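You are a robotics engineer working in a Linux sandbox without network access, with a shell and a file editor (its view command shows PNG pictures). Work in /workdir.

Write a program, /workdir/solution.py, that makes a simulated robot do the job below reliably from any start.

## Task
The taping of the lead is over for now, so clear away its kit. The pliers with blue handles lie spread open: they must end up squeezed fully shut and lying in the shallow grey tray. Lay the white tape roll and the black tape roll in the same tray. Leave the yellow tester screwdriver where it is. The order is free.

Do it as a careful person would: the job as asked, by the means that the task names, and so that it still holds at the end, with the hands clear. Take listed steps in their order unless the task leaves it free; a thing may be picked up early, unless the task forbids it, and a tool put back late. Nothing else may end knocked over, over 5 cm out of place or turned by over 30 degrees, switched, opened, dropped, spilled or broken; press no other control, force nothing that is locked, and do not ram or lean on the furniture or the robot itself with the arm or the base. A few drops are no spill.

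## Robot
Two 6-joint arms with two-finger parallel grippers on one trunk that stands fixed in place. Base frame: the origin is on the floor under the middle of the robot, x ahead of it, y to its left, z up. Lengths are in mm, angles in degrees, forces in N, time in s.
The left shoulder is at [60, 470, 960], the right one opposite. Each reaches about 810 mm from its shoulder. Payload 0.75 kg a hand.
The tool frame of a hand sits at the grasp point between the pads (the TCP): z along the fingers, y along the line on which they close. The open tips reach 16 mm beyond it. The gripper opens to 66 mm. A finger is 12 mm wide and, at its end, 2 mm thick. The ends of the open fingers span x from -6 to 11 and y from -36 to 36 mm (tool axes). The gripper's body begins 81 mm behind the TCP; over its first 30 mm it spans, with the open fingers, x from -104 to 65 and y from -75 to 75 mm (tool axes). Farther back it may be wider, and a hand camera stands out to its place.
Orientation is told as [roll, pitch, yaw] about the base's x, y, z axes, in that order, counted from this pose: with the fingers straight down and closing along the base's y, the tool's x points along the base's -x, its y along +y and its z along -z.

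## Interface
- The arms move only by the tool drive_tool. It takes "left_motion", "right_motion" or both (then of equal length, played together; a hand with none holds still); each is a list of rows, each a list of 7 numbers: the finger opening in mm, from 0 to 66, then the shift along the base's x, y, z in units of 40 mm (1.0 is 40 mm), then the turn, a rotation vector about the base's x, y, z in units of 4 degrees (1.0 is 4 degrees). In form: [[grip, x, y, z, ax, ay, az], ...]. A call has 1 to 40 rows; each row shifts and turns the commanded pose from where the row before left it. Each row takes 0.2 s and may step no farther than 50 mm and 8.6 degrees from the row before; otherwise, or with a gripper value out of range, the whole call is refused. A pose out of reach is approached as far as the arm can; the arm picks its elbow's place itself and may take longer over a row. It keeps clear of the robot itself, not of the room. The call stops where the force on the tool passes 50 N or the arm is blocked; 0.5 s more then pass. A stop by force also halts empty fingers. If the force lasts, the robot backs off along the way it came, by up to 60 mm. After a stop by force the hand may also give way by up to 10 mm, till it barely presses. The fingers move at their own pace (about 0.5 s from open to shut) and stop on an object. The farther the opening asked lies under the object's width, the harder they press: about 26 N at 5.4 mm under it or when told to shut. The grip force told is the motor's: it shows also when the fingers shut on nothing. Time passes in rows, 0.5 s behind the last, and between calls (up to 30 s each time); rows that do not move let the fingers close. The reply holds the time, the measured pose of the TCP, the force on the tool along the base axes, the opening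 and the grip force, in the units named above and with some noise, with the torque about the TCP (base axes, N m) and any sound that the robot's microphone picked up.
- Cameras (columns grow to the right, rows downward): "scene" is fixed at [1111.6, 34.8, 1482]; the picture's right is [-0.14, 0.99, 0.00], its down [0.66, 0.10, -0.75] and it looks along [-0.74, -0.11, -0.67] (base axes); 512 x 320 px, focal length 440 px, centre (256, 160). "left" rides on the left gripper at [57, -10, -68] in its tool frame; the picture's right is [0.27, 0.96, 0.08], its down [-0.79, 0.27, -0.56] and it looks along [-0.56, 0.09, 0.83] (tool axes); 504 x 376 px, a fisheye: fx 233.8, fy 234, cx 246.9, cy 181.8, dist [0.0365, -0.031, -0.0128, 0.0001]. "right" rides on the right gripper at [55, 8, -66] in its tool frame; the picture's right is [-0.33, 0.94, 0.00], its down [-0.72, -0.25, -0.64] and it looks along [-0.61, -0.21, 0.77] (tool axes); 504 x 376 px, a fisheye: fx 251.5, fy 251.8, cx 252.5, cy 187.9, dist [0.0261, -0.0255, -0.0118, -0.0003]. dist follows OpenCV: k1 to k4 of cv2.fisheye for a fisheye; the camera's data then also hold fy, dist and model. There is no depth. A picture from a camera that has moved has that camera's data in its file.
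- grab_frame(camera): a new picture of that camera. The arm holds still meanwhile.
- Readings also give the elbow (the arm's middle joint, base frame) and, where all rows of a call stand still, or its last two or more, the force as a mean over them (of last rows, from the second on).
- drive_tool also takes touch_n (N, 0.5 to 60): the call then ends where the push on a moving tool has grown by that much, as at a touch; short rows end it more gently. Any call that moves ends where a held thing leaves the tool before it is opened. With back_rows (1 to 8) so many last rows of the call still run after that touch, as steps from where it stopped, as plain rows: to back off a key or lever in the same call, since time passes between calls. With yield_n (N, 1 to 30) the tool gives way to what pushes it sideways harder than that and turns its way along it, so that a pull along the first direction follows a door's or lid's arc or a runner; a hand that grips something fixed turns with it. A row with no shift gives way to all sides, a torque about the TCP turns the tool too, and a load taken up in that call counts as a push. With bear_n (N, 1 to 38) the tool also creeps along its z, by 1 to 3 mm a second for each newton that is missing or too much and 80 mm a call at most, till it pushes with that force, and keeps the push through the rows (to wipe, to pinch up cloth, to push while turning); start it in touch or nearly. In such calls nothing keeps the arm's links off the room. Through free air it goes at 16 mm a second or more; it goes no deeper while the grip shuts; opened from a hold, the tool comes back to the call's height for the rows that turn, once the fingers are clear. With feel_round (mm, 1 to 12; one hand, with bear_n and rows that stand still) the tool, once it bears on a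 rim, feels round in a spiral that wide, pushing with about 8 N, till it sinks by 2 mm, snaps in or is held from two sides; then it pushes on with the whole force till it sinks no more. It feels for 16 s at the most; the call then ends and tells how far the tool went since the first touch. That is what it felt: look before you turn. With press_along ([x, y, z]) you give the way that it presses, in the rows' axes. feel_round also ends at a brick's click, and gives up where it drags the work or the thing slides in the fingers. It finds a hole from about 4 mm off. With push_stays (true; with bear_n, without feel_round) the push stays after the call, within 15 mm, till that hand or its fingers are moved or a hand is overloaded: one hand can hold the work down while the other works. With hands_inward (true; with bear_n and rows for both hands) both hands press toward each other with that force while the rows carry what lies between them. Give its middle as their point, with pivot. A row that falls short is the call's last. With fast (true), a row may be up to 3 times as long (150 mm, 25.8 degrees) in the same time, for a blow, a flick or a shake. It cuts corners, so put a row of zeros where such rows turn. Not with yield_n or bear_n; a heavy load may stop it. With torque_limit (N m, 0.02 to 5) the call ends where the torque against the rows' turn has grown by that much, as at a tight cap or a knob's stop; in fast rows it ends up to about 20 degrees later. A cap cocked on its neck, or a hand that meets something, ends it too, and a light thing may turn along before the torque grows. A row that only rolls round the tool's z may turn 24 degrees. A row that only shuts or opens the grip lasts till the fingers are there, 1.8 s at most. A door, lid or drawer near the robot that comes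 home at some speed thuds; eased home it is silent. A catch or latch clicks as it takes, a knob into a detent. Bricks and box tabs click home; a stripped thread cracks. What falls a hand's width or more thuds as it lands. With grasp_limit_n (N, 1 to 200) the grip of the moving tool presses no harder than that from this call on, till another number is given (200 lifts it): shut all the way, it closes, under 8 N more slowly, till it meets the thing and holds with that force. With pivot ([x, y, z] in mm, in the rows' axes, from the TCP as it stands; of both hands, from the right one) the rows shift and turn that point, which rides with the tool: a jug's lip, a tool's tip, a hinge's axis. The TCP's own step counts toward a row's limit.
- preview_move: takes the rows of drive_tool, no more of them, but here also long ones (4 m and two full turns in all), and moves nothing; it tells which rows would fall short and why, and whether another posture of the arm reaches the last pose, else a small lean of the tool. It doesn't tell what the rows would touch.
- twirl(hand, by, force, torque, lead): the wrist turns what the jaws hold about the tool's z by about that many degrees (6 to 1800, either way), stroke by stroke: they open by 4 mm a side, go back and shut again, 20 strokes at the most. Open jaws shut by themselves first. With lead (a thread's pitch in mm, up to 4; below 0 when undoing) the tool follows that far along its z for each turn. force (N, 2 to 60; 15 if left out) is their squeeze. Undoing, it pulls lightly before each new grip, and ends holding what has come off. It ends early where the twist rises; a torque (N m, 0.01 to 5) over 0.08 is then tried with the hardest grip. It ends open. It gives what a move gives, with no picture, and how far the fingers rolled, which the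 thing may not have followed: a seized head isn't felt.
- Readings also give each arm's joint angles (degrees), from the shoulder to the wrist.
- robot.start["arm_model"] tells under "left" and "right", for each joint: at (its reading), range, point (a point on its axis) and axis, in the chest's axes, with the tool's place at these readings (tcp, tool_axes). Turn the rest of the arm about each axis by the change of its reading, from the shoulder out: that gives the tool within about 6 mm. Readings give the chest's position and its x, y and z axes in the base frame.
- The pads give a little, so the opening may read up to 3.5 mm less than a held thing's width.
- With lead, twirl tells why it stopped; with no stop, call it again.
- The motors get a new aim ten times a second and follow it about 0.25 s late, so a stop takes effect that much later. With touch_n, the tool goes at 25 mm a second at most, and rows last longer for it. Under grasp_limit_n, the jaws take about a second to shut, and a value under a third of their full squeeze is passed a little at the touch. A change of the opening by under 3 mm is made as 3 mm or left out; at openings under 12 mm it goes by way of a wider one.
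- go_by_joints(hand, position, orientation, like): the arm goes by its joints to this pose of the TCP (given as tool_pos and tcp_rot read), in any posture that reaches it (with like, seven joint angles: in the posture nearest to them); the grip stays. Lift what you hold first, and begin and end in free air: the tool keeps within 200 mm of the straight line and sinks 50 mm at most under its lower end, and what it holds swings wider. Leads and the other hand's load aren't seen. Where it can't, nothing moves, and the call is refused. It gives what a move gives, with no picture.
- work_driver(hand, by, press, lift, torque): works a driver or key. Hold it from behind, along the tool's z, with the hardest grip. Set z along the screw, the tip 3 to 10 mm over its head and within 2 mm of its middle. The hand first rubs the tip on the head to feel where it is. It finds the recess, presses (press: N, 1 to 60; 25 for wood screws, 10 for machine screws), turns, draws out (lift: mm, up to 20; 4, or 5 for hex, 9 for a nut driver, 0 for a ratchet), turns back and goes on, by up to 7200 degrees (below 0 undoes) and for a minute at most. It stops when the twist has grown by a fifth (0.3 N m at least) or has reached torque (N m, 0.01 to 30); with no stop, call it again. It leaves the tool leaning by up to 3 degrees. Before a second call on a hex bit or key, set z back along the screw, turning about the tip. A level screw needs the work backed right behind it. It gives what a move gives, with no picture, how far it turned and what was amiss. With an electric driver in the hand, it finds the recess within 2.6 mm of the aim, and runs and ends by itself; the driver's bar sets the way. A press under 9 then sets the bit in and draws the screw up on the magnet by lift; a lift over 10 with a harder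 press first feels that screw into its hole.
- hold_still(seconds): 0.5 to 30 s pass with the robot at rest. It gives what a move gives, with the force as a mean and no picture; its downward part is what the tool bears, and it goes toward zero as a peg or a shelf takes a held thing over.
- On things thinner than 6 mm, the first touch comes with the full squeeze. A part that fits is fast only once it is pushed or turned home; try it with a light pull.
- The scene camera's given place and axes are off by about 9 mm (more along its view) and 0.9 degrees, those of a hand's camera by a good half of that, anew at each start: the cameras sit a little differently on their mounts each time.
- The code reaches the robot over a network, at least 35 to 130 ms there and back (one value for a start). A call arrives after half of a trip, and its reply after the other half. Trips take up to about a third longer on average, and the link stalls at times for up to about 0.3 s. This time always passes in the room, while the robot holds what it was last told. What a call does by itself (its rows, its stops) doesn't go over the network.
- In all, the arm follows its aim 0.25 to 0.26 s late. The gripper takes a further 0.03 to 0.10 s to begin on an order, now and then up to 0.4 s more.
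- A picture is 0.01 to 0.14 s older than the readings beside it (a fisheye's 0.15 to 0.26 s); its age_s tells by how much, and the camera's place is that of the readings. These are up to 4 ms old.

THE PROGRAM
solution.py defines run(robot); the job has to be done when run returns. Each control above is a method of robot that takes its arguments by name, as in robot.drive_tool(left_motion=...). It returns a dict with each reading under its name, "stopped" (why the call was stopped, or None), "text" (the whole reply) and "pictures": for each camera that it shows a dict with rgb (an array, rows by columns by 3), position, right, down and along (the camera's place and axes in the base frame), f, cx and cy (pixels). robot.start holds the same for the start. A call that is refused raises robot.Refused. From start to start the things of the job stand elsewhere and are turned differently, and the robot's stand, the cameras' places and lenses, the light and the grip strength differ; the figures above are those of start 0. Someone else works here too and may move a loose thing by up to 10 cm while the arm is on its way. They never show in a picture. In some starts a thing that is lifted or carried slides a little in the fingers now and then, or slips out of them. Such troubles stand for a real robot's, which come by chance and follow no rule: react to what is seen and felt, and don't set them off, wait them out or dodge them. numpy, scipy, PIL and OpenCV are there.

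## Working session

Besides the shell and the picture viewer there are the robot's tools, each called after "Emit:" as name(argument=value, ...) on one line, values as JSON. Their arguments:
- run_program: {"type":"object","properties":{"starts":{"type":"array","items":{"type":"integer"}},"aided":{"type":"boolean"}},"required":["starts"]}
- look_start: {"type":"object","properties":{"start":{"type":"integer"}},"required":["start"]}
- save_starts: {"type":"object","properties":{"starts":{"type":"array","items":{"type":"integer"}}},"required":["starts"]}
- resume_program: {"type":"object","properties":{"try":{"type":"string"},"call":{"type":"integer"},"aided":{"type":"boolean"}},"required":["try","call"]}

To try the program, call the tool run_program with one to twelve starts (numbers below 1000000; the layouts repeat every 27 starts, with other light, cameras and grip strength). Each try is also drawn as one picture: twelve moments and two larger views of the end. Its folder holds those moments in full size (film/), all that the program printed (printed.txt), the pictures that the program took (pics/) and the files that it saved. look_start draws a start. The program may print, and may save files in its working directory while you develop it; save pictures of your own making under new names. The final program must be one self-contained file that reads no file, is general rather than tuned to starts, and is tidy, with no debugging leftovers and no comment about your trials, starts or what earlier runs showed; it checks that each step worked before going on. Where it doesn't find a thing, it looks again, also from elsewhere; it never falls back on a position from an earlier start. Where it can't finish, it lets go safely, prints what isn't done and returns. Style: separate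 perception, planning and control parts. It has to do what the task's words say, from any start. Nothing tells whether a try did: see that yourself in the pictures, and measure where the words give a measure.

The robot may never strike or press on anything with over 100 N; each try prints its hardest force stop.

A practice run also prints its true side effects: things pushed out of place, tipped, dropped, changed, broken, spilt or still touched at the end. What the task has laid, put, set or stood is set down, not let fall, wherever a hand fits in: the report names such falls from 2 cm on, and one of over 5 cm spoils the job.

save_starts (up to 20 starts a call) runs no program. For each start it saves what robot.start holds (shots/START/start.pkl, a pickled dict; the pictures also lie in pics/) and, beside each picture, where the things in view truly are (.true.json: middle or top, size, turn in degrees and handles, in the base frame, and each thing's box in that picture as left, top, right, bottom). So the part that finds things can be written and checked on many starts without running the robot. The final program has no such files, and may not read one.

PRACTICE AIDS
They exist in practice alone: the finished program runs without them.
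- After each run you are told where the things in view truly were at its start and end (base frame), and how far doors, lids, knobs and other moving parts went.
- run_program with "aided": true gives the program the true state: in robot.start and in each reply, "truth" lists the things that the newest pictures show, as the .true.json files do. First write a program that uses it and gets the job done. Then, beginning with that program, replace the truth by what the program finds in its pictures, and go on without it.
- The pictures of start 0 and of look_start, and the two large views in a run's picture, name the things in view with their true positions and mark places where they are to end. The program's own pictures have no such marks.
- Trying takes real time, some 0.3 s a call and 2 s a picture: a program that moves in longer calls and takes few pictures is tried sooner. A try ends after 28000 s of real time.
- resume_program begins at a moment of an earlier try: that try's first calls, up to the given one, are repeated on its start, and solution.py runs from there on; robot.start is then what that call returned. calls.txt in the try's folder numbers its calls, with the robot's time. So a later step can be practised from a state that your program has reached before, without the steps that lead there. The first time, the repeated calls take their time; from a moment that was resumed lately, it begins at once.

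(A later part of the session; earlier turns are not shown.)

```bash
cd /workdir && cat src/d_things.py
```

```text
# ---- The things. Each model has a usual size, and a scale that is measured. -----------

@dataclass(frozen=True)
class Tray:
    middle: np.ndarray          # of its underside
    yaw: float                  # bearing of its length
    size: np.ndarray            # outer length and width
    score: float = 0.0
    sides_seen: int = 0

    USUAL_SIZE = np.array([243.0, 203.0])
    WALL = 3.0

    @property
    def height(self):
        return 0.05 * self.size.sum()

    @property
    def floor(self):
        return self.middle[2] + self.WALL

    def corners(self, inset=0.0, height=0.0):
        signs = np.array([[1, -1], [1, 1], [-1, 1], [-1, -1]])
        return self.middle + at_height(signs * (self.size / 2 - inset), height) @ turn("z", self.yaw).T

    def room(self, points):
        """How far points lie within the walls; negative for those outside."""
        local = (points - self.middle) @ turn("z", self.yaw)
        return np.min(self.size / 2 - self.WALL - np.abs(local[..., :2]), axis=-1)

    def outline(self, eye):
        """Both edges of the four dark bands that the walls make for a camera at eye."""
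        outer = [self.corners(0.0, 0.0), self.corners(0.0, self.height)]
        inner = [self.corners(self.WALL, self.WALL), self.corners(self.WALL, self.height)]
        pieces = []
        for side in range(4):
            ends = [side, (side + 1) % 4]
            faces_eye = int(heading(self.yaw + 90 * side) @ (eye - outer[0][side])[:2] > 0)
            pieces += [strokes(*outer[1 - faces_eye][ends], 24), strokes(*inner[faces_eye][ends[::-1]], 16)[2:-2]]
        return np.concatenate(pieces)


@dataclass(frozen=True, kw_only=True)
class Thing:
    name: str
    middle: np.ndarray          # on its underside, below the place where it is gripped
    yaw: float = 0.0
    lean: tuple = (0.0, 0.0)    # rotation vector about x and y
    scale: float = 1.0
    score: float = 0.0

    SURE_SCORE = {"pliers": 0.78, "white roll": 0.75, "black roll": 0.56}

    @property
    def is_sure(self):
        return self.score > self.SURE_SCORE[self.name]

    @property
    def attitude(self):
        return from_rotvec([*self.lean, 0.0]) @ turn("z", self.yaw)

    @property
    def height(self):
        return self.USUAL_HEIGHT * self.scale

    def posed(self, middle, attitude):
        lean = Rotation.align_vectors([attitude[:, 2]], [UP])[0]
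        yaw = bearing(lean.inv().apply(attitude[:, 0]))
        return replace(self, middle=middle, yaw=float(yaw), lean=lean.as_rotvec(degrees=True)[:2])

    def taken_along(self, old_tray, tray):
        """The thing where it is after the tray that it lies in has moved."""
        spin = tray.yaw - old_tray.yaw
        middle = tray.middle + turn("z", spin) @ (self.middle - old_tray.middle)
        return replace(self, middle=middle, yaw=self.yaw + spin)

    def distance_to(self, other):
        """How far any part of it lies from the same part of the other."""
        return length(self.discs()[0] - other.discs()[0]).max()

    def hull(self):
        """Balls that enclose the thing: their centres and radii."""
        centres, radii = self.discs()
        return centres, radii + 4.0


@dataclass(frozen=True, kw_only=True)
class Roll(Thing):
    glow: float = 0.0           # how much lighter it looks against its ground than against the bench

    USUAL_RADIUS, USUAL_HEIGHT = 24.5, 17.3
    TRAY_GLOW, HALO = 0.35, -0.25
    VARIES = {"glow": 0.05}     # what is fitted besides place and size, with its usual spread
    # Radii of the hole and of the core as shares of the roll's; then the log brightness, against the
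    # bench, of the ground in the hole, and of the tape's face, the core's face, the inner and outer wall.
    LOOKS = {"white roll": (0.66, 0.725, -0.5, (0.37, -1.0, -1.2, -0.15)),
             "black roll": (0.815, 0.885, -0.35, (-0.75, 0.3, -0.55, -1.1))}

    @property
    def radius(self):
        return self.USUAL_RADIUS * self.scale

    def discs(self):
        """The footprint as discs: their centres and radii."""
        return (self.middle + self.attitude[:, 2] * self.height / 2)[None], np.array([self.radius])

    def patch(self, blur):
        """Where to compare model and picture: spokes across the roll's upper face."""
        return self.ring(max(0.65 - blur / 9, 0.1), min(1.12 + blur / 8, 1.6))

    def ring(self, inner, outer):
        """Points in the plane of the upper face, between two shares of the radius."""
        spokes = heading(np.arange(0, 360, 3))[:, None] * np.linspace(inner, outer, 26)[:, None]
        return self.middle + at_height(spokes * self.radius, self.height) @ self.attitude.T

    def is_likely(self, view):
        """Only the white roll's face is much lighter than its hole."""
        face, hole = (np.median(self.seen(view, self.ring(*shares))) for shares in ((0.78, 0.96), (0.3, 0.62)))
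        return face - hole > 0.62 if self.name == "white roll" else face - hole < 0.58

    @staticmethod
    def seen(view, points):
        return sample(view.light, view.project(points))

    @staticmethod
    def pattern(spokes):
        """The edges along the spokes, at an even contrast all round."""
        spokes = ndimage.uniform_filter1d(spokes - ndimage.gaussian_filter1d(spokes, 4.0), 5, axis=0)
        power = ndimage.uniform_filter1d(np.mean(spokes ** 2, axis=1), 11)
        return spokes / np.sqrt(power[:, None] + 0.0005)

    def render(self, eye, points, blur):
        """The log brightness that a camera at eye sees in the direction of each point."""
        hole, core, ground, shades = self.LOOKS[self.name]
        tape_face, core_face, inner, outer = np.add(shades, self.glow)
        attitude = self.attitude
        eye, rays = (eye - self.middle) @ attitude, (points - eye) @ attitude
        top, foot = (eye[:2] + rays[..., :2] * (height - eye[2]) / rays[..., 2:] for height in (self.height, 0.0))
        way = foot - top
        share = np.clip(-np.sum(top * way, axis=-1) / (np.sum(way * way, axis=-1) + 1e-9), 0, 1)

        def within(offsets, part):
            return 0.5 + 0.5 * np.tanh((part * self.radius - length(offsets)) / blur)

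        nearest = top + share[..., None] * way
        around = self.HALO * np.exp(-np.maximum(length(nearest) - self.radius, 0.0) / 5.0)
        rings = [around + (outer - around) * within(nearest, 1.0), tape_face, core_face,
                 inner + (ground - inner) * within(foot, hole)]
        return rings[0] + sum((inside - outside) * within(top, part)
                              for outside, inside, part in zip(rings, rings[1:], (1.0, core, hole)))


def ball_chain(knots, count):
    """Evenly spaced balls (x, y, radius) through the given ones."""
    knots = np.array(knots, float)
    run = np.r_[0.0, np.cumsum(length(np.diff(knots[:, :2], axis=0)))]
    return np.stack([np.interp(np.linspace(0, run[-1], count), run, knot) for knot in knots.T], axis=1)


@dataclass(frozen=True, kw_only=True)
class Pliers(Thing):
    """Their yaw is the bearing from the jaws to the handles."""
    name: str = "pliers"
    spread: float = 0.0         # angle by which they stand open

    # The shut pliers as balls: distance behind the pivot, distance off the middle line, radius.
    HANDLE = np.vstack([ball_chain([[36, 9.6, 5.7], [42, 9.6, 6.0], [52, 11.6, 5.9], [64, 15.8, 7.0],
                                    [80, 19.7, 6.9], [100, 23.4, 7.2], [125, 23.0, 6.7], [151.3, 21.9, 5.7]], 30),
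                        ball_chain([[37.4, 10.9, 7.7], [33.9, 19.1, 3.8]], 4)])
    HEAD = ball_chain([[-43, 0, 6], [-20, 0, 13], [0, 0, 14], [25, 0, 12]], 7)
    GRIP = 40.0
    USUAL_HEIGHT = 15.0
    VARIES = {"yaw": 6.0, "spread": 8.0}

    def discs(self, with_head=True):
        """Centres and radii of the balls that make up the pliers, or only their blue handles."""
        half = self.HANDLE @ turn("z", self.spread / 2).T
        balls = np.vstack([half, half * [1, -1, 1]] + ([self.HEAD] if with_head else []))
        local = at_height((balls[:, :2] - [self.GRIP, 0.0]) * self.scale, self.height / 2)
        return self.middle + local @ self.attitude.T, balls[:, 2] * self.scale

    def patch(self, blur):
        """Where to compare model and picture: points on and around the handles."""
        centres, _ = self.discs(with_head=False)
        grid = level_grid(centres.mean(axis=0), 130, 1.0 + blur / 2, centres[:, 2].mean())
        return grid[cKDTree(centres[:, :2]).query(grid[..., :2])[0] < 13 + 3 * blur][:, None]

    def is_likely(self, view):
        return -5 < self.spread < 40

    @staticmethod
    def seen(view, points):
        """From 0 for the ground's colour to 1 for the handles'."""
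        blue = sample(view.blue, view.project(points))
        full = max(np.percentile(blue, 92), 0.3)
        none = max(np.percentile(blue, 25), 0.0)
        return np.clip(((blue - none) / max(full - none, 0.15) - 0.15) / 0.7, 0, 1)

    @staticmethod
    def pattern(values):
        return (values - values.mean()) / (values.std() + 1e-3)

    def render(self, eye, points, blur):
        """1 where a camera at eye sees a handle in the direction of a point, else 0."""
        return render_balls(*self.discs(with_head=False), eye, points, blur)


def render_balls(centres, radii, eye, points, blur):
    rays = (points - eye) / length(points - eye)[..., None]
    offsets = centres - eye
    misses = np.sqrt(np.maximum(np.sum(offsets ** 2, axis=1) - (rays @ offsets.T) ** 2, 0.0))
    return 0.5 + 0.5 * np.tanh(np.max(radii - misses, axis=-1) / blur)


def peaks(scores, count, apart, least):
    """Indices of the highest local maxima of a map."""
    found = np.argwhere((scores == ndimage.maximum_filter(scores, apart)) & (scores > least))
    return [tuple(index) for index in sorted(found, key=lambda index: -scores[tuple(index)])[:count]]


def match_template(image, template, faint):
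    """Correlation of a square template centred on each cell; low where the image's contrast is faint."""
    template = (template - template.mean()) / template.std() / template.size
    variance = ndimage.uniform_filter(image ** 2, len(template)) - ndimage.uniform_filter(image, len(template)) ** 2
    return cv2.filter2D(image, -1, template, borderType=cv2.BORDER_REFLECT) / np.sqrt(variance + faint ** 2)


def fit_tray(views, tray, resize=False, doubt=15.0):
    """The tray near where it is thought to be; its score is 0 unless the sides in sight fix its place.

    With resize its size is measured. Otherwise small errors of scale, height and tilt are allowed
    for, so that a far side, seen at a flat angle, doesn't shift the tray much.
    """
    def model(values):
        return Tray(at_height(values[:2], tray.middle[2]), values[2], values[3:] if resize else tray.size)

    def outline(values, view):
        pieces = model(values).outline(view.position)
        if resize:
            return pieces
        pieces = pieces + values[3] * (pieces - model(values).middle) + values[4] * UP
        return view.pivot + (pieces - view.pivot) @ from_rotvec([*values[5:], 0.0])

    start = np.r_[tray.middle[:2], tray.yaw, tray.size if resize else np.zeros(4)]
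    spread = np.r_[doubt, doubt, 0.4 * doubt, [15.0, 15.0] if resize else [0.02, 5.0, 1.5, 1.5]] / 3
    values, in_sight, on_edge = fit_outline(views, outline, start, spread, np.geomspace(25.0, 2.0, 5))
    in_sight, on_edge = (flags.reshape(4, -1).sum(axis=1) for flags in (in_sight, on_edge))
    seen, missing = on_edge >= np.maximum(0.35 * in_sight, 6), on_edge < 0.35 * in_sight - 3
    fixed = seen[::2].any() and seen[1::2].any() and not missing.any()
    return replace(model(values), score=fixed * on_edge.sum() / (in_sight.sum() + 10), sides_seen=seen.sum())


def find_tray(view, near, reach, size=None):
    """Search the level of near for a dark rectangle with walls; None if there is none."""
    step = 4.0
    grid = level_grid(near, reach + 170, step, near[2] + 11)
    light, seen = top_view(view, view.light, grid)
    slopes = [ndimage.gaussian_filter(light, 1.0, order) * ndimage.binary_erosion(seen, iterations=2)
              for order in ((0, 1), (1, 0))]
    usual = Tray.USUAL_SIZE if size is None else size
    guesses = []
    for yaw in range(0, 180, 4):
        spin = cv2.getRotationMatrix2D(((len(grid) - 1) / 2,) * 2, yaw, 1.0)
        total, halves = 0.0, []
        for axis in (0, 1):
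            across, along = (np.tensordot(heading(yaw + 90 * k), slopes, 1) for k in (axis, axis + 1))
            edges = np.sign(across) * np.clip(np.abs(across) - 2 * np.abs(along), 0, 0.08) / 0.08
            edges = cv2.warpAffine(edges.astype(np.float32), spin, edges.shape)
            edges = ndimage.uniform_filter1d(edges, int(0.8 * usual[1 - axis] / step), axis=axis)
            tried = np.arange(int(0.42 * usual[axis] / step), int(0.64 * usual[axis] / step))
            pairs = np.array([np.roll(edges, -half, 1 - axis) - np.roll(edges, half, 1 - axis)
                              for half in tried])
            total = total + pairs.max(axis=0)
            halves.append(tried[pairs.argmax(axis=0)])
        for row, column in peaks(total, 2, 15, 1.0):
            cell = cv2.invertAffineTransform(spin) @ [column, row, 1.0]
            seen_size = 2 * step * np.array([half[row, column] for half in halves]) - 10.0
            guesses.append(Tray(at_height(grid[0, 0, :2] + step * cell, near[2]), yaw,
                                seen_size if size is None else size, total[row, column]))
    guesses.sort(key=lambda guess: -guess.score)
    fits = [fit_tray([view], guess, resize=size is None) for guess in guesses[:8]]
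    fits = [fit for fit in fits if fit.score > 0.5 and fit.sides_seen >= (4 if size is None else 3)
            and np.all(np.abs(fit.size / Tray.USUAL_SIZE - 1) < 0.25)]
    return max(fits, key=lambda fit: fit.score, default=None)


def fit_rendering(view, thing, blur, flat):
    """One round of fit_thing, with the model blurred by so many mm."""
    points = thing.patch(blur)
    in_sight = view.sees(points).all(axis=1)
    if in_sight.mean() < 0.35:
        return replace(thing, score=0.0)
    points = points[in_sight]

    def model(steps):
        rise, lean, growth = (0.0, 0.0, 0.05 * steps[-1]) if flat else (6 * steps[-1], 6 * steps[-3:-1], 0.0)
        varied = {name: getattr(thing, name) + spread * step
                  for (name, spread), step in zip(thing.VARIES.items(), steps[2:])}
        return replace(thing, middle=thing.middle + [6 * steps[0], 6 * steps[1], rise],
                       lean=np.add(thing.lean, lean), scale=thing.scale + growth, **varied)

    def standard(values):
        return thing.pattern(values).ravel() / np.sqrt(values.size)

    def drawn(steps):
        return standard(model(steps).render(view.position, points, blur))

    seen = standard(thing.seen(view, points))
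    steps = least_squares(lambda trial: np.r_[drawn(trial) - seen, 0.02 * trial],
                          np.zeros(len(thing.VARIES) + (3 if flat else 5)), max_nfev=20, ftol=1e-3).x
    return replace(model(steps), score=float(drawn(steps) @ seen))


def fit_thing(view, thing, flat=True):
    """The thing near where it is thought to be; its score is 0 if too little of it is in sight.

    If it is taken to lie flat on its level, its size is measured; otherwise its height and its lean.
    """
    for blur in (2.5, 0.6):
        thing = fit_rendering(view, thing, max(blur, 1.4 * view.pixel_size(thing.middle)), flat)
    return thing if abs(thing.scale - 1) < 0.22 else replace(thing, score=0.0)


def find_rolls(view, name, near, reach):
    """All that looks like the named roll on the level of near, the best first."""
    step = np.clip(1.2 * view.pixel_size(near), 1.2, 2.0)
    half = int(38 / step)

    def detail(image):
        return np.tanh((image - blurred(image, 3.0)) / 0.2)

    usual = Roll(name=name, middle=near, glow=Roll.TRAY_GLOW / 3)
    grid = level_grid(near, reach + half * step, step, near[2] + usual.height)
    light, seen = top_view(view, view.light, grid)
    details, scales = detail(light) * seen, (0.88, 0.96, 1.04, 1.12)
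    scores = np.zeros((len(scales),) + light.shape)
    tile = int(np.clip(0.3 * (view.position[2] - near[2]) / step, 20, 80))
    for row, column in product(range(half, len(grid) - half, tile), repeat=2):
        rows, columns = (slice(first, min(first + tile, len(grid) - half)) for first in (row, column))
        if seen[rows, columns].any():
            middle = grid[rows, columns].mean(axis=(0, 1))
            patch = details[rows.start - half:rows.stop + half, columns.start - half:columns.stop + half]
            for chart, scale in zip(scores, scales):
                template = replace(usual, middle=at_height(middle, near[2]), scale=scale).render(
                    view.position, level_grid(middle, half * step, step, middle[2]), max(step, view.pixel_size(middle)))
                chart[rows, columns] = match_template(patch, detail(template), 0.2)[half:-half, half:-half]
    fits = [fit_thing(view, replace(usual, middle=at_height(grid[cell], near[2]),
                                    scale=scales[scores.argmax(axis=0)[cell]]))
            for cell in peaks(scores.max(axis=0), 8, half, 0.15)]
    return sorted((fit for fit in fits if fit.score > 0.3 and fit.is_likely(view)), key=lambda fit: -fit.score)


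def find_pliers(view, near, reach):
    """All that looks like two blue handles, open or shut, on the level of near; the best first."""
    step = 3.0
    grid = level_grid(near, reach + 130, step, near[2] + Pliers.USUAL_HEIGHT / 2)
    blue, _ = top_view(view, view.blue, grid)
    blue = np.clip(blue, 0.1, 0.55)
    blue = ndimage.gaussian_filter(blue - ndimage.grey_opening(blue, 15), 1.2)
    guesses = []
    for yaw, spread in product(range(0, 360, 10), (0.0, 12.0, 25.0)):
        usual = Pliers(middle=at_height(-50 * heading(yaw), 0.0), yaw=yaw, spread=spread)
        template = usual.render(1e4 * UP, level_grid((0, 0), 96, step, 0.0), 5.0)
        scores = match_template(blue, template, 0.03)
        cell = np.unravel_index(scores.argmax(), scores.shape)
        guesses.append(replace(usual, middle=at_height(grid[cell] + usual.middle, near[2]), score=scores[cell]))
    guesses.sort(key=lambda guess: -guess.score)
    turned = [guess for guess in guesses if abs(wrap(guess.yaw - guesses[0].yaw)) > 90]
    fits = [fit_thing(view, guess) for guess in guesses[:3] + turned[:1] if guess.score > 0.25]
    return sorted((fit for fit in fits if fit.score > 0.7 and fit.is_likely(view)), key=lambda fit: -fit.score)


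def find_thing(view, name, near, reach):
    return find_pliers(view, near, reach) if name == "pliers" else find_rolls(view, name, near, reach)


class Workplace:
    """The tray and the things, where a hand's camera saw them last."""

    STRAY = 150.0       # how far from its last place a thing is sought

    def __init__(self):
        self.tray = None
        self.things = {}

    def others(self, name):
        return [thing for thing in self.things.values() if thing.name != name]

    def in_tray(self, thing):
        return self.tray.room(thing.middle) > 0

    def is_stowed(self, name):
        """Whether the thing lay flat within the tray's walls, and shut if it is the pliers."""
        thing = self.things.get(name)
        if thing is None or not thing.is_sure or length(thing.lean) > 0:
            return False
        centres, radii = thing.discs()
        return np.min(self.tray.room(centres) - radii) > -4 and (name != "pliers" or thing.spread < 3)

    def measure_tray(self, views, near):
        """Find the tray and its size in views from above."""
        for view in views:
            tray = find_tray(view, at_height(near, views[-1].bench), self.STRAY)
            tray = tray and fit_tray(views, tray, resize=True)
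            if tray and tray.score > 0.5:
                self.tray = tray
                return True
        return False

    def follow_tray(self, view, search=False):
        """Note where the view shows the tray; what lies in it goes along. False if it doesn't show it."""
        old = self.tray = replace(self.tray, middle=at_height(self.tray.middle, view.bench))
        tray = fit_tray([view], old, doubt=7.0)
        if tray.score < 0.55 and search:
            tray = find_tray(view, old.middle, self.STRAY, old.size) or tray
        if tray.score < 0.5:
            return False
        self.tray = replace(tray, yaw=old.yaw + wrap(tray.yaw - old.yaw, 180))
        self.things = {name: thing.taken_along(old, self.tray) if old.room(thing.middle) > 0 else thing
                       for name, thing in self.things.items()}
        return True

    def laid_flat(self, thing, bench):
        """The thing as it would lie on the bench or the tray's floor."""
        inside = self.in_tray(thing)
        thing = replace(thing, middle=at_height(thing.middle, bench + inside * Tray.WALL), lean=(0.0, 0.0))
        return replace(thing, yaw=0.0, glow=inside * Roll.TRAY_GLOW) if isinstance(thing, Roll) else thing

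    def follow(self, name, view, near=None):
        """The thing as the view shows it at its last place or, failing that, around near; else None."""
        thing = self.things.get(name)
        thing = thing and fit_thing(view, self.laid_flat(thing, view.bench))
        if not (thing and thing.is_sure) and near is not None:
            found = find_thing(view, name, at_height(near, view.bench), self.STRAY)
            thing = found and fit_thing(view, self.laid_flat(found[0], view.bench))
        if not (thing and thing.is_sure):
            return None
        self.things[name] = thing
        return thing

    def lose(self, thing):
        """Note that the thing is about there, but has to be seen again."""
        self.things[thing.name] = replace(thing, score=0.0)
```

```bash
cd /workdir && cat src/e_plan.py
```

```text
# ======================================================================================
# Planning
# ======================================================================================

CARRY_HEIGHT = 38.0     # of a carried thing's underside over the bench: well over the tray's rim
RELAY_COST = 8.0        # of putting a thing down on the way, for the other arm to take over
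# The gripper's body in the tool frame.
HAND_BODY = np.array([*product((-25, 25), (-75, -40, 0, 40, 75), (-81, -111)),
                      *product((-104, -65), (-28, 28), (-81, -130))], float)


def beyond(value, limit, unit):
    """A cost that grows with the square of how far a value passes its limit."""
    return (np.maximum(value - limit, 0.0) / unit) ** 2


class Kinematics:
    """One arm with its elbow up. Its joints: swing, shoulder lift, elbow bend and the wrist's three."""

    TOOL_ON_STRAIGHT_WRIST = turn("y", 90.0)

    def __init__(self, model, chest):
        shoulder, elbow, wrist = np.array(model["point"])[[1, 3, 5]]
        self.shoulder = shoulder + chest
        self.upper, self.fore = length(elbow - shoulder), length(wrist - elbow)
        self.hand = length(model["tcp"] - wrist)

    def wrist(self, position, rotation):
        """The wrist's middle, from the shoulder."""
        return position - self.hand * rotation[..., 2] - self.shoulder

    def joints(self, position, rotation):
        wrist = self.wrist(position, rotation)
        span = length(wrist)
        at_shoulder, at_wrist = (np.degrees(np.arccos(np.clip((a * a + span ** 2 - b * b) / (2 * a * span), -1, 1)))
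                                 for a, b in ((self.upper, self.fore), (self.fore, self.upper)))
        swing, rise = bearing(wrist), np.degrees(np.arcsin(wrist[..., 2] / span))
        bent = turn("y", rise - at_wrist) @ turn("z", -swing) @ rotation @ self.TOOL_ON_STRAIGHT_WRIST.T
        return np.stack([swing, rise + at_shoulder, at_shoulder + at_wrist,
                         np.degrees(np.arctan2(bent[..., 1, 0], -bent[..., 2, 0])),
                         np.degrees(np.arccos(np.clip(bent[..., 0, 0], -1, 1))),
                         np.degrees(np.arctan2(bent[..., 0, 1], bent[..., 0, 2]))], axis=-1)

    def pose(self, joints):
        upper = turn("z", joints[0]) @ turn("y", -joints[1])
        fore = upper @ turn("y", joints[2])
        tool = fore @ turn("x", joints[3]) @ turn("y", joints[4]) @ turn("x", joints[5])
        position = self.shoulder + self.upper * upper[:, 0] + self.fore * fore[:, 0] + self.hand * tool[:, 0]
        return position, tool @ self.TOOL_ON_STRAIGHT_WRIST

    def strain(self, position, rotation):
        """0 for an easy pose, more near full stretch, a straight wrist or a joint's end; inf past them."""
        swing, lift, bend, roll, pitch, twist = np.moveaxis(self.joints(position, rotation), -1, 0)
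        spare = self.upper + self.fore - length(self.wrist(position, rotation))
        cost = (beyond(-spare, -45, 15) + beyond(-pitch, -28, 8) + beyond(-lift, -18, 5)
                + beyond(abs(roll), 35, 20) + beyond(abs(twist), 120, 30) + (twist / 200) ** 2)
        possible = ((spare > 5) & (lift > 12) & (bend < 155) & (pitch > 12) & (pitch < 120)
                    & (abs(swing) < 120) & (abs(roll) < 85) & (abs(twist) < 167))
        return np.where(possible, cost, np.inf)

    def way(self, start, end, shares, loaded=False):
        """Poses between two: round the shoulder, at an even climb, never through the twist's dead end.

        A loaded hand turns its tilt along with its twist, which keeps the load level.
        """
        order = "ZXY" if loaded else "XYZ"

        def unfold(position, rotation):
            wrist = self.wrist(position, rotation)
            local = Rotation.from_matrix(turn("z", -bearing(wrist)) @ rotation @ FINGERS_DOWN)
            return np.r_[bearing(wrist), length(wrist[:2]), position[2], local.as_euler(order, degrees=True)]

        first, last = unfold(*start), unfold(*end)
        swing, radius, z, *angles = (first + np.outer(shares, last - first)).T
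        local = Rotation.from_euler(order, np.transpose(angles), degrees=True)
        rotations = turn("z", swing) @ local.as_matrix() @ FINGERS_DOWN
        xy = self.shoulder[:2] + radius[:, None] * heading(swing) + self.hand * rotations[:, :2, 2]
        return at_height(xy, z), rotations


@dataclass(frozen=True)
class Hold:
    """The tool's pose in the frame of the thing that it holds."""
    offset: np.ndarray
    rotation: np.ndarray

    @classmethod
    def astride(cls, thing, flip, pitch, cant):
        """The pads on both sides of the thing's middle, the lowest fingertip on the ground."""
        rotation = turn("z", flip) @ turn("x", cant) @ turn("y", -pitch) @ FINGERS_DOWN
        tips = np.array(list(product(FINGER_OUTLINE[2:4, 0], (-FULL_OPENING / 2, FULL_OPENING / 2), [TIP_REACH])))
        height = -np.min(tips @ rotation[2])
        depth = (thing.height / 2 - height - PAD_MIDDLE * rotation[2, 0]) / rotation[2, 2]
        return cls(at_height(-rotation @ [PAD_MIDDLE, 0.0, depth], height), rotation)

    @classmethod
    def of(cls, thing, position, rotation):
        return cls((position - thing.middle) @ thing.attitude, thing.attitude.T @ rotation)

    def pose(self, middle, yaw):
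        spin = turn("z", yaw)
        return middle + spin @ self.offset, spin @ self.rotation

    def carried(self, thing, position, rotation):
        """The thing where it is when the tool has this pose."""
        attitude = rotation @ self.rotation.T
        return thing.posed(position - attitude @ self.offset, attitude)


class Surroundings:
    """What a hand has to keep off: the tray's walls, other things, unknown clutter, the robot's own deck."""

    STEP, REACH = 2.0, 600.0
    CLUTTER_HEIGHT = 75.0
    DECK_FRONT, DECK_TOP = 100.0, -40.0     # from a shoulder

    def __init__(self, workplace, thing, views=()):
        self.tray = tray = workplace.tray
        self.bench = tray.middle[2]
        self.grid = level_grid((tray.middle + thing.middle) / 2, self.REACH, self.STEP, self.bench)
        room = tray.room(self.grid)
        low = (np.abs(room + tray.WALL / 2) < tray.WALL / 2 + 0.5) | self._covered_by(workplace.others(thing.name))
        self.low_gap = self._gap_to(low)
        self.bare, compared = bare_bench(views, self.grid)
        explained = (self._gap_to(low | self._covered_by([thing])) < 18) | (room > 0)
        self.clutter = ndimage.binary_opening(compared & ~self.bare & ~explained, iterations=6)
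        self.clutter_gap = self._gap_to(self.clutter)

    def _covered_by(self, things):
        mask = np.zeros(self.grid.shape[:2], np.uint8)
        for thing in things:
            for centre, radius in zip(*thing.discs()):
                cv2.circle(mask, self._cells(centre).tolist(), round(radius / self.STEP), 1, -1)
        return mask > 0

    def _gap_to(self, mask):
        return self.STEP * np.minimum(cv2.distanceTransform((~mask).astype(np.uint8), cv2.DIST_L2, 5), len(mask))

    def _cells(self, points):
        cells = np.rint((points[..., :2] - self.grid[0, 0, :2]) / self.STEP).astype(int)
        return np.clip(cells, 0, len(self.grid) - 1)

    def read(self, chart, points):
        cells = self._cells(points)
        return chart[cells[..., 1], cells[..., 0]]

    def hand_cost(self, arm, position, rotation, opening):
        """How tightly the hand fits at these poses."""
        camera = arm.eye.seat - 8 * arm.eye.seat_axes[2] + 16 * np.vstack([np.eye(3), -np.eye(3)])
        shape = np.vstack([finger_corners(opening, -1), finger_corners(opening, 1), camera, HAND_BODY])
        points = position[:, None] + shape @ np.swapaxes(rotation, -1, -2)
        height = points[..., 2] - self.bench
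        from_deck = points - arm.kinematics.shoulder - [self.DECK_FRONT, 0.0, self.DECK_TOP]
        low = np.maximum(self.read(self.low_gap, points), 2 * (height - self.tray.height))
        clutter = np.maximum(self.read(self.clutter_gap, points), height - self.CLUTTER_HEIGHT)
        deck = from_deck[..., [0, 2]].max(axis=-1)
        return (beyond(-low.min(axis=1), -12, 2) + beyond(-deck.min(axis=1), -15, 2)
                + beyond(-clutter.min(axis=1), -15, 5) + 0.5 * np.sum(np.minimum(low, clutter) < 1, axis=1)
                + beyond(-height[:, -len(camera) - len(HAND_BODY):].min(axis=1), -22, 3))

    def tray_places(self, step):
        ticks = [np.arange(-(half // step), half // step + 1) * step for half in self.tray.size / 2 - 25]
        local = at_height(np.array(list(product(*ticks))), self.tray.WALL)
        return self.tray.middle + local @ turn("z", self.tray.yaw).T

    def tray_spots(self, thing):
        """Places and turns in which the thing lies free in the tray, and how tight each is."""
        yaws = self.tray.yaw + np.arange(0, 360, 15 if isinstance(thing, Roll) else 5)
        return self._spots(thing, self.tray_places(6), yaws, np.minimum(self.low_gap, self.tray.room(self.grid)), 4)

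    def bench_spots(self, thing):
        """The same for bare bench, where a thing can be put down on its way."""
        gap = np.minimum(self.low_gap, self._gap_to(~ndimage.binary_closing(self.bare, iterations=5)))
        return self._spots(thing, self.grid[::8, ::8][gap[::8, ::8] > 40], np.arange(0, 360, 15), gap, 15)

    def _spots(self, thing, middles, yaws, gap, least):
        turned, radii = footprints(thing, yaws)
        room = np.array([np.min(self.read(gap, middles[:, None] + discs) - radii, axis=1) for discs in turned])
        which_yaw, which_middle = np.nonzero(room > least)
        return middles[which_middle], yaws[which_yaw], beyond(-room[room > least], -least - 12, 3)


def footprints(thing, yaws):
    """The discs of the held thing, from its middle, at each of these turns; and their radii."""
    centres, radii = as_held(thing).posed(np.zeros(3), np.eye(3)).discs()
    return centres @ np.swapaxes(turn("z", yaws), -1, -2), radii


def as_held(thing):
    """The thing as it is once the fingers have closed on it."""
    return replace(thing, spread=0.0) if isinstance(thing, Pliers) else thing


def grip_width(thing):
    """About what the fingers read when they hold the thing."""
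    return 2 * thing.radius if isinstance(thing, Roll) else 38 * thing.scale


def cheapest(arm, hold, middles, yaws, costs, surroundings, opening):
    """The best of these poses of the thing for this hold: its whole cost, middle and yaw."""
    positions, rotations = hold.pose(middles, yaws)
    costs = costs + np.maximum(arm.strain(positions, rotations), arm.strain(positions + CARRY_HEIGHT * UP, rotations))
    order = np.argsort(costs)
    best = (np.inf, None, None)
    for batch in np.array_split(order, 1 + len(order) // 600):
        if len(batch) == 0 or costs[batch[0]] >= best[0]:
            break
        totals = costs[batch] + surroundings.hand_cost(arm, positions[batch], rotations[batch], opening)
        if totals.min() < best[0]:
            winner = batch[totals.argmin()]
            best = (totals.min(), middles[winner], yaws[winner])
    return best


@dataclass(frozen=True)
class Transfer:
    cost: float
    arm: "Arm"
    hold: Hold
    pick_yaw: float
    goal: Thing
    to_tray: bool = True


def release_opening(width):
    return min(width + 10.0, FULL_OPENING)


def awkwardness(grip):
    flip, pitch, cant = grip
    return flip / 90 + (pitch / 15) ** 2 + (cant / 3) ** 2


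def roll_costs(arm, places, surroundings):
    """How hard it is for the arm to lay a roll at each of these places."""
    roll = Roll(name="white roll", middle=places[0])
    costs = []
    for pitch, yaw in product((0, 15, 25, 35), range(0, 360, 20)):
        position, rotation = Hold.astride(roll, 0, pitch, 0).pose(places, np.full(len(places), yaw))
        costs.append(awkwardness((0, pitch, 0)) + arm.strain(position, rotation)
                     + surroundings.hand_cost(arm, position, rotation, release_opening(grip_width(roll))))
    room = surroundings.read(surroundings.low_gap, places) - roll.radius
    return np.min(costs, axis=0) + beyond(-room, -16, 3)


def leaving_room(spots, thing, later_arms, arms, surroundings):
    """The spots, each dearer by how hard it leaves the work for the arms that are yet to bring a roll."""
    middles, yaws, costs = spots
    places = surroundings.tray_places(12)
    discs, radii = footprints(thing, yaws)
    gaps = np.array([np.min(length((discs[:, ::3] + middles[:, None] - place)[..., :2]) - radii[::3], axis=1)
                     for place in places]) - Roll.USUAL_RADIUS
    between = beyond(-length(places[:, None] - places), -2 * Roll.USUAL_RADIUS - 22, 4)
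    direct = {arm: roll_costs(arm, places, surroundings) for arm in arms}
    otherwise = np.minimum(np.min(list(direct.values()), axis=0), 100.0) + RELAY_COST
    total = np.zeros_like(gaps)
    for count, arm in enumerate(later_arms):
        if count:
            total = np.array([np.min(total + row[:, None], axis=0) for row in between])
        total += np.minimum(direct[arm], otherwise)[:, None] + beyond(-gaps, -24, 4)
    extra = total.min(axis=0)
    return middles, yaws, costs + extra - extra.min(initial=np.inf)


def plan_transfer(arm, thing, spots, surroundings):
    """The easiest way for this arm to bring the thing to one of the spots; its cost is inf if there is none."""
    middles, yaws, costs = spots
    if isinstance(thing, Roll):
        pick_yaws, grips = np.arange(0.0, 360.0, 10.0), product([0], range(-20, 45, 5), [0])
    else:
        pick_yaws, grips = np.array([thing.yaw]), product([0, 180], range(-25, 40, 5), range(-12, 13, 3))
    best = Transfer(np.inf, arm, None, 0.0, thing)
    for grip in sorted(grips, key=awkwardness):
        hold = Hold.astride(thing, *grip)
        cost, _, pick_yaw = cheapest(arm, hold, np.tile(thing.middle, (len(pick_yaws), 1)), pick_yaws,
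                                     awkwardness(grip), surroundings, FULL_OPENING)
        if cost >= best.cost:
            continue
        cost, middle, yaw = cheapest(arm, hold, middles, yaws, cost + costs, surroundings,
                                     release_opening(grip_width(thing)))
        if cost >= best.cost:
            continue
        way = arm.kinematics.way(hold.pose(thing.middle + CARRY_HEIGHT * UP, pick_yaw),
                                 hold.pose(middle + CARRY_HEIGHT * UP, yaw), np.linspace(0.1, 0.9, 9), loaded=True)
        cost += np.mean(arm.strain(*way) + surroundings.hand_cost(arm, *way, grip_width(thing)))
        if cost < best.cost:
            best = Transfer(cost, arm, hold, pick_yaw, replace(as_held(thing), middle=middle, yaw=yaw))
    return best


def plan_relay(first, second, thing, surroundings):
    """The first arm's part in bringing the thing to the tray by way of a spot that both arms reach."""
    middles, yaws, costs = surroundings.bench_spots(thing)
    turns = (0, 90, 180, 270) if isinstance(thing, Roll) else (0, 180)
    onward = [second.strain(*Hold.astride(thing, flip, pitch, 0).pose(middles + CARRY_HEIGHT * UP, yaws)) + pitch / 15
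              for flip, pitch in product(turns, (0, 15))]
    plan = plan_transfer(first, thing, (middles, yaws, costs + np.min(onward, axis=0)), surroundings)
    rest = plan_transfer(second, plan.goal, surroundings.tray_spots(thing), surroundings)
    return replace(plan, cost=plan.cost + rest.cost + RELAY_COST, to_tray=False)


def meeting_place(arms, tray):
    """A place ahead of the robot, as far from one shoulder as from the other."""
    middle = np.mean([arm.kinematics.shoulder for arm in arms], axis=0)
    return at_height(middle + [290.0, 0.0, 0.0], tray.middle[2])


def renew_goal(arm, hold, goal, surroundings):
    """The best spot in the tray for the thing as it is held, close to the old goal if that will do."""
    middles, yaws, costs = surroundings.tray_spots(goal)
    change = 0.15 * (length((middles - goal.middle)[:, :2]) + np.abs(wrap(yaws - goal.yaw)))
    _, middle, yaw = cheapest(arm, hold, middles, yaws, costs + change, surroundings, release_opening(arm.width))
    return goal if middle is None else replace(goal, middle=middle, yaw=yaw)


def viewing_pose(arm, target, height, swing):
    """A pose from which the hand's camera has the target in clear sight, swung so many mm to the side."""
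    away = target - arm.kinematics.shoulder
    distance = length(away[:2])
    direction = bearing(away) + np.degrees(swing / distance)
    radii, pitches = np.array(list(product(range(200, 700, 10), range(-20, 25, 5)))).T
    positions = at_height(arm.kinematics.shoulder[:2] + radii[:, None] * heading(direction), target[2] + height)
    rotations = turn("z", direction) @ turn("y", -pitches) @ FINGERS_DOWN
    sight = np.einsum("nij,ni->nj", rotations, target - positions) - arm.eye.seat
    off_fingers = np.degrees(np.arctan2(-sight[:, 0], sight[:, 2]))
    cost = (arm.strain(positions, rotations) + ((off_fingers - 17) / 6) ** 2 + (pitches / 12) ** 2
            + beyond(arm.kinematics.shoulder[0] - positions[:, 0], -190, 15))
    return positions[cost.argmin()], rotations[cost.argmin()]


def arm_balls(kinematics, position, rotation):
    """Balls that cover an arm and its hand: their centres and radii."""
    swing, lift = kinematics.joints(position, rotation)[:2]
    elbow = kinematics.shoulder + kinematics.upper * (turn("z", swing) @ turn("y", -lift))[:, 0]
    corners = [kinematics.shoulder - 40 * UP, elbow, position - kinematics.hand * rotation[:, 2],
               position - 25 * rotation[:, 2]]
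    links = np.vstack([np.linspace(a, b, 10) for a, b in zip(corners, corners[1:])])
    body = position + HAND_BODY @ rotation.T
    return np.vstack([links, body]), np.r_[np.full(len(links), 45.0), np.full(len(body), 25.0)]


def resting_pose(kinematics, height, eye, watched):
    """A pose close to the shoulder in which the arm hides the least of the watched points from eye."""
    outward = np.sign(kinematics.shoulder[1])
    poses = [(at_height(kinematics.shoulder[:2] + 230 * heading(outward * swing), height),
              turn("z", outward * swing) @ FINGERS_DOWN) for swing in (10, 35, -15)]

    def hidden(pose):
        centres, radii = arm_balls(kinematics, *pose)
        return render_balls(centres, radii + 30.0, eye, watched, 10.0).mean()

    return min(poses, key=lambda pose: round(hidden(pose), 2))
```

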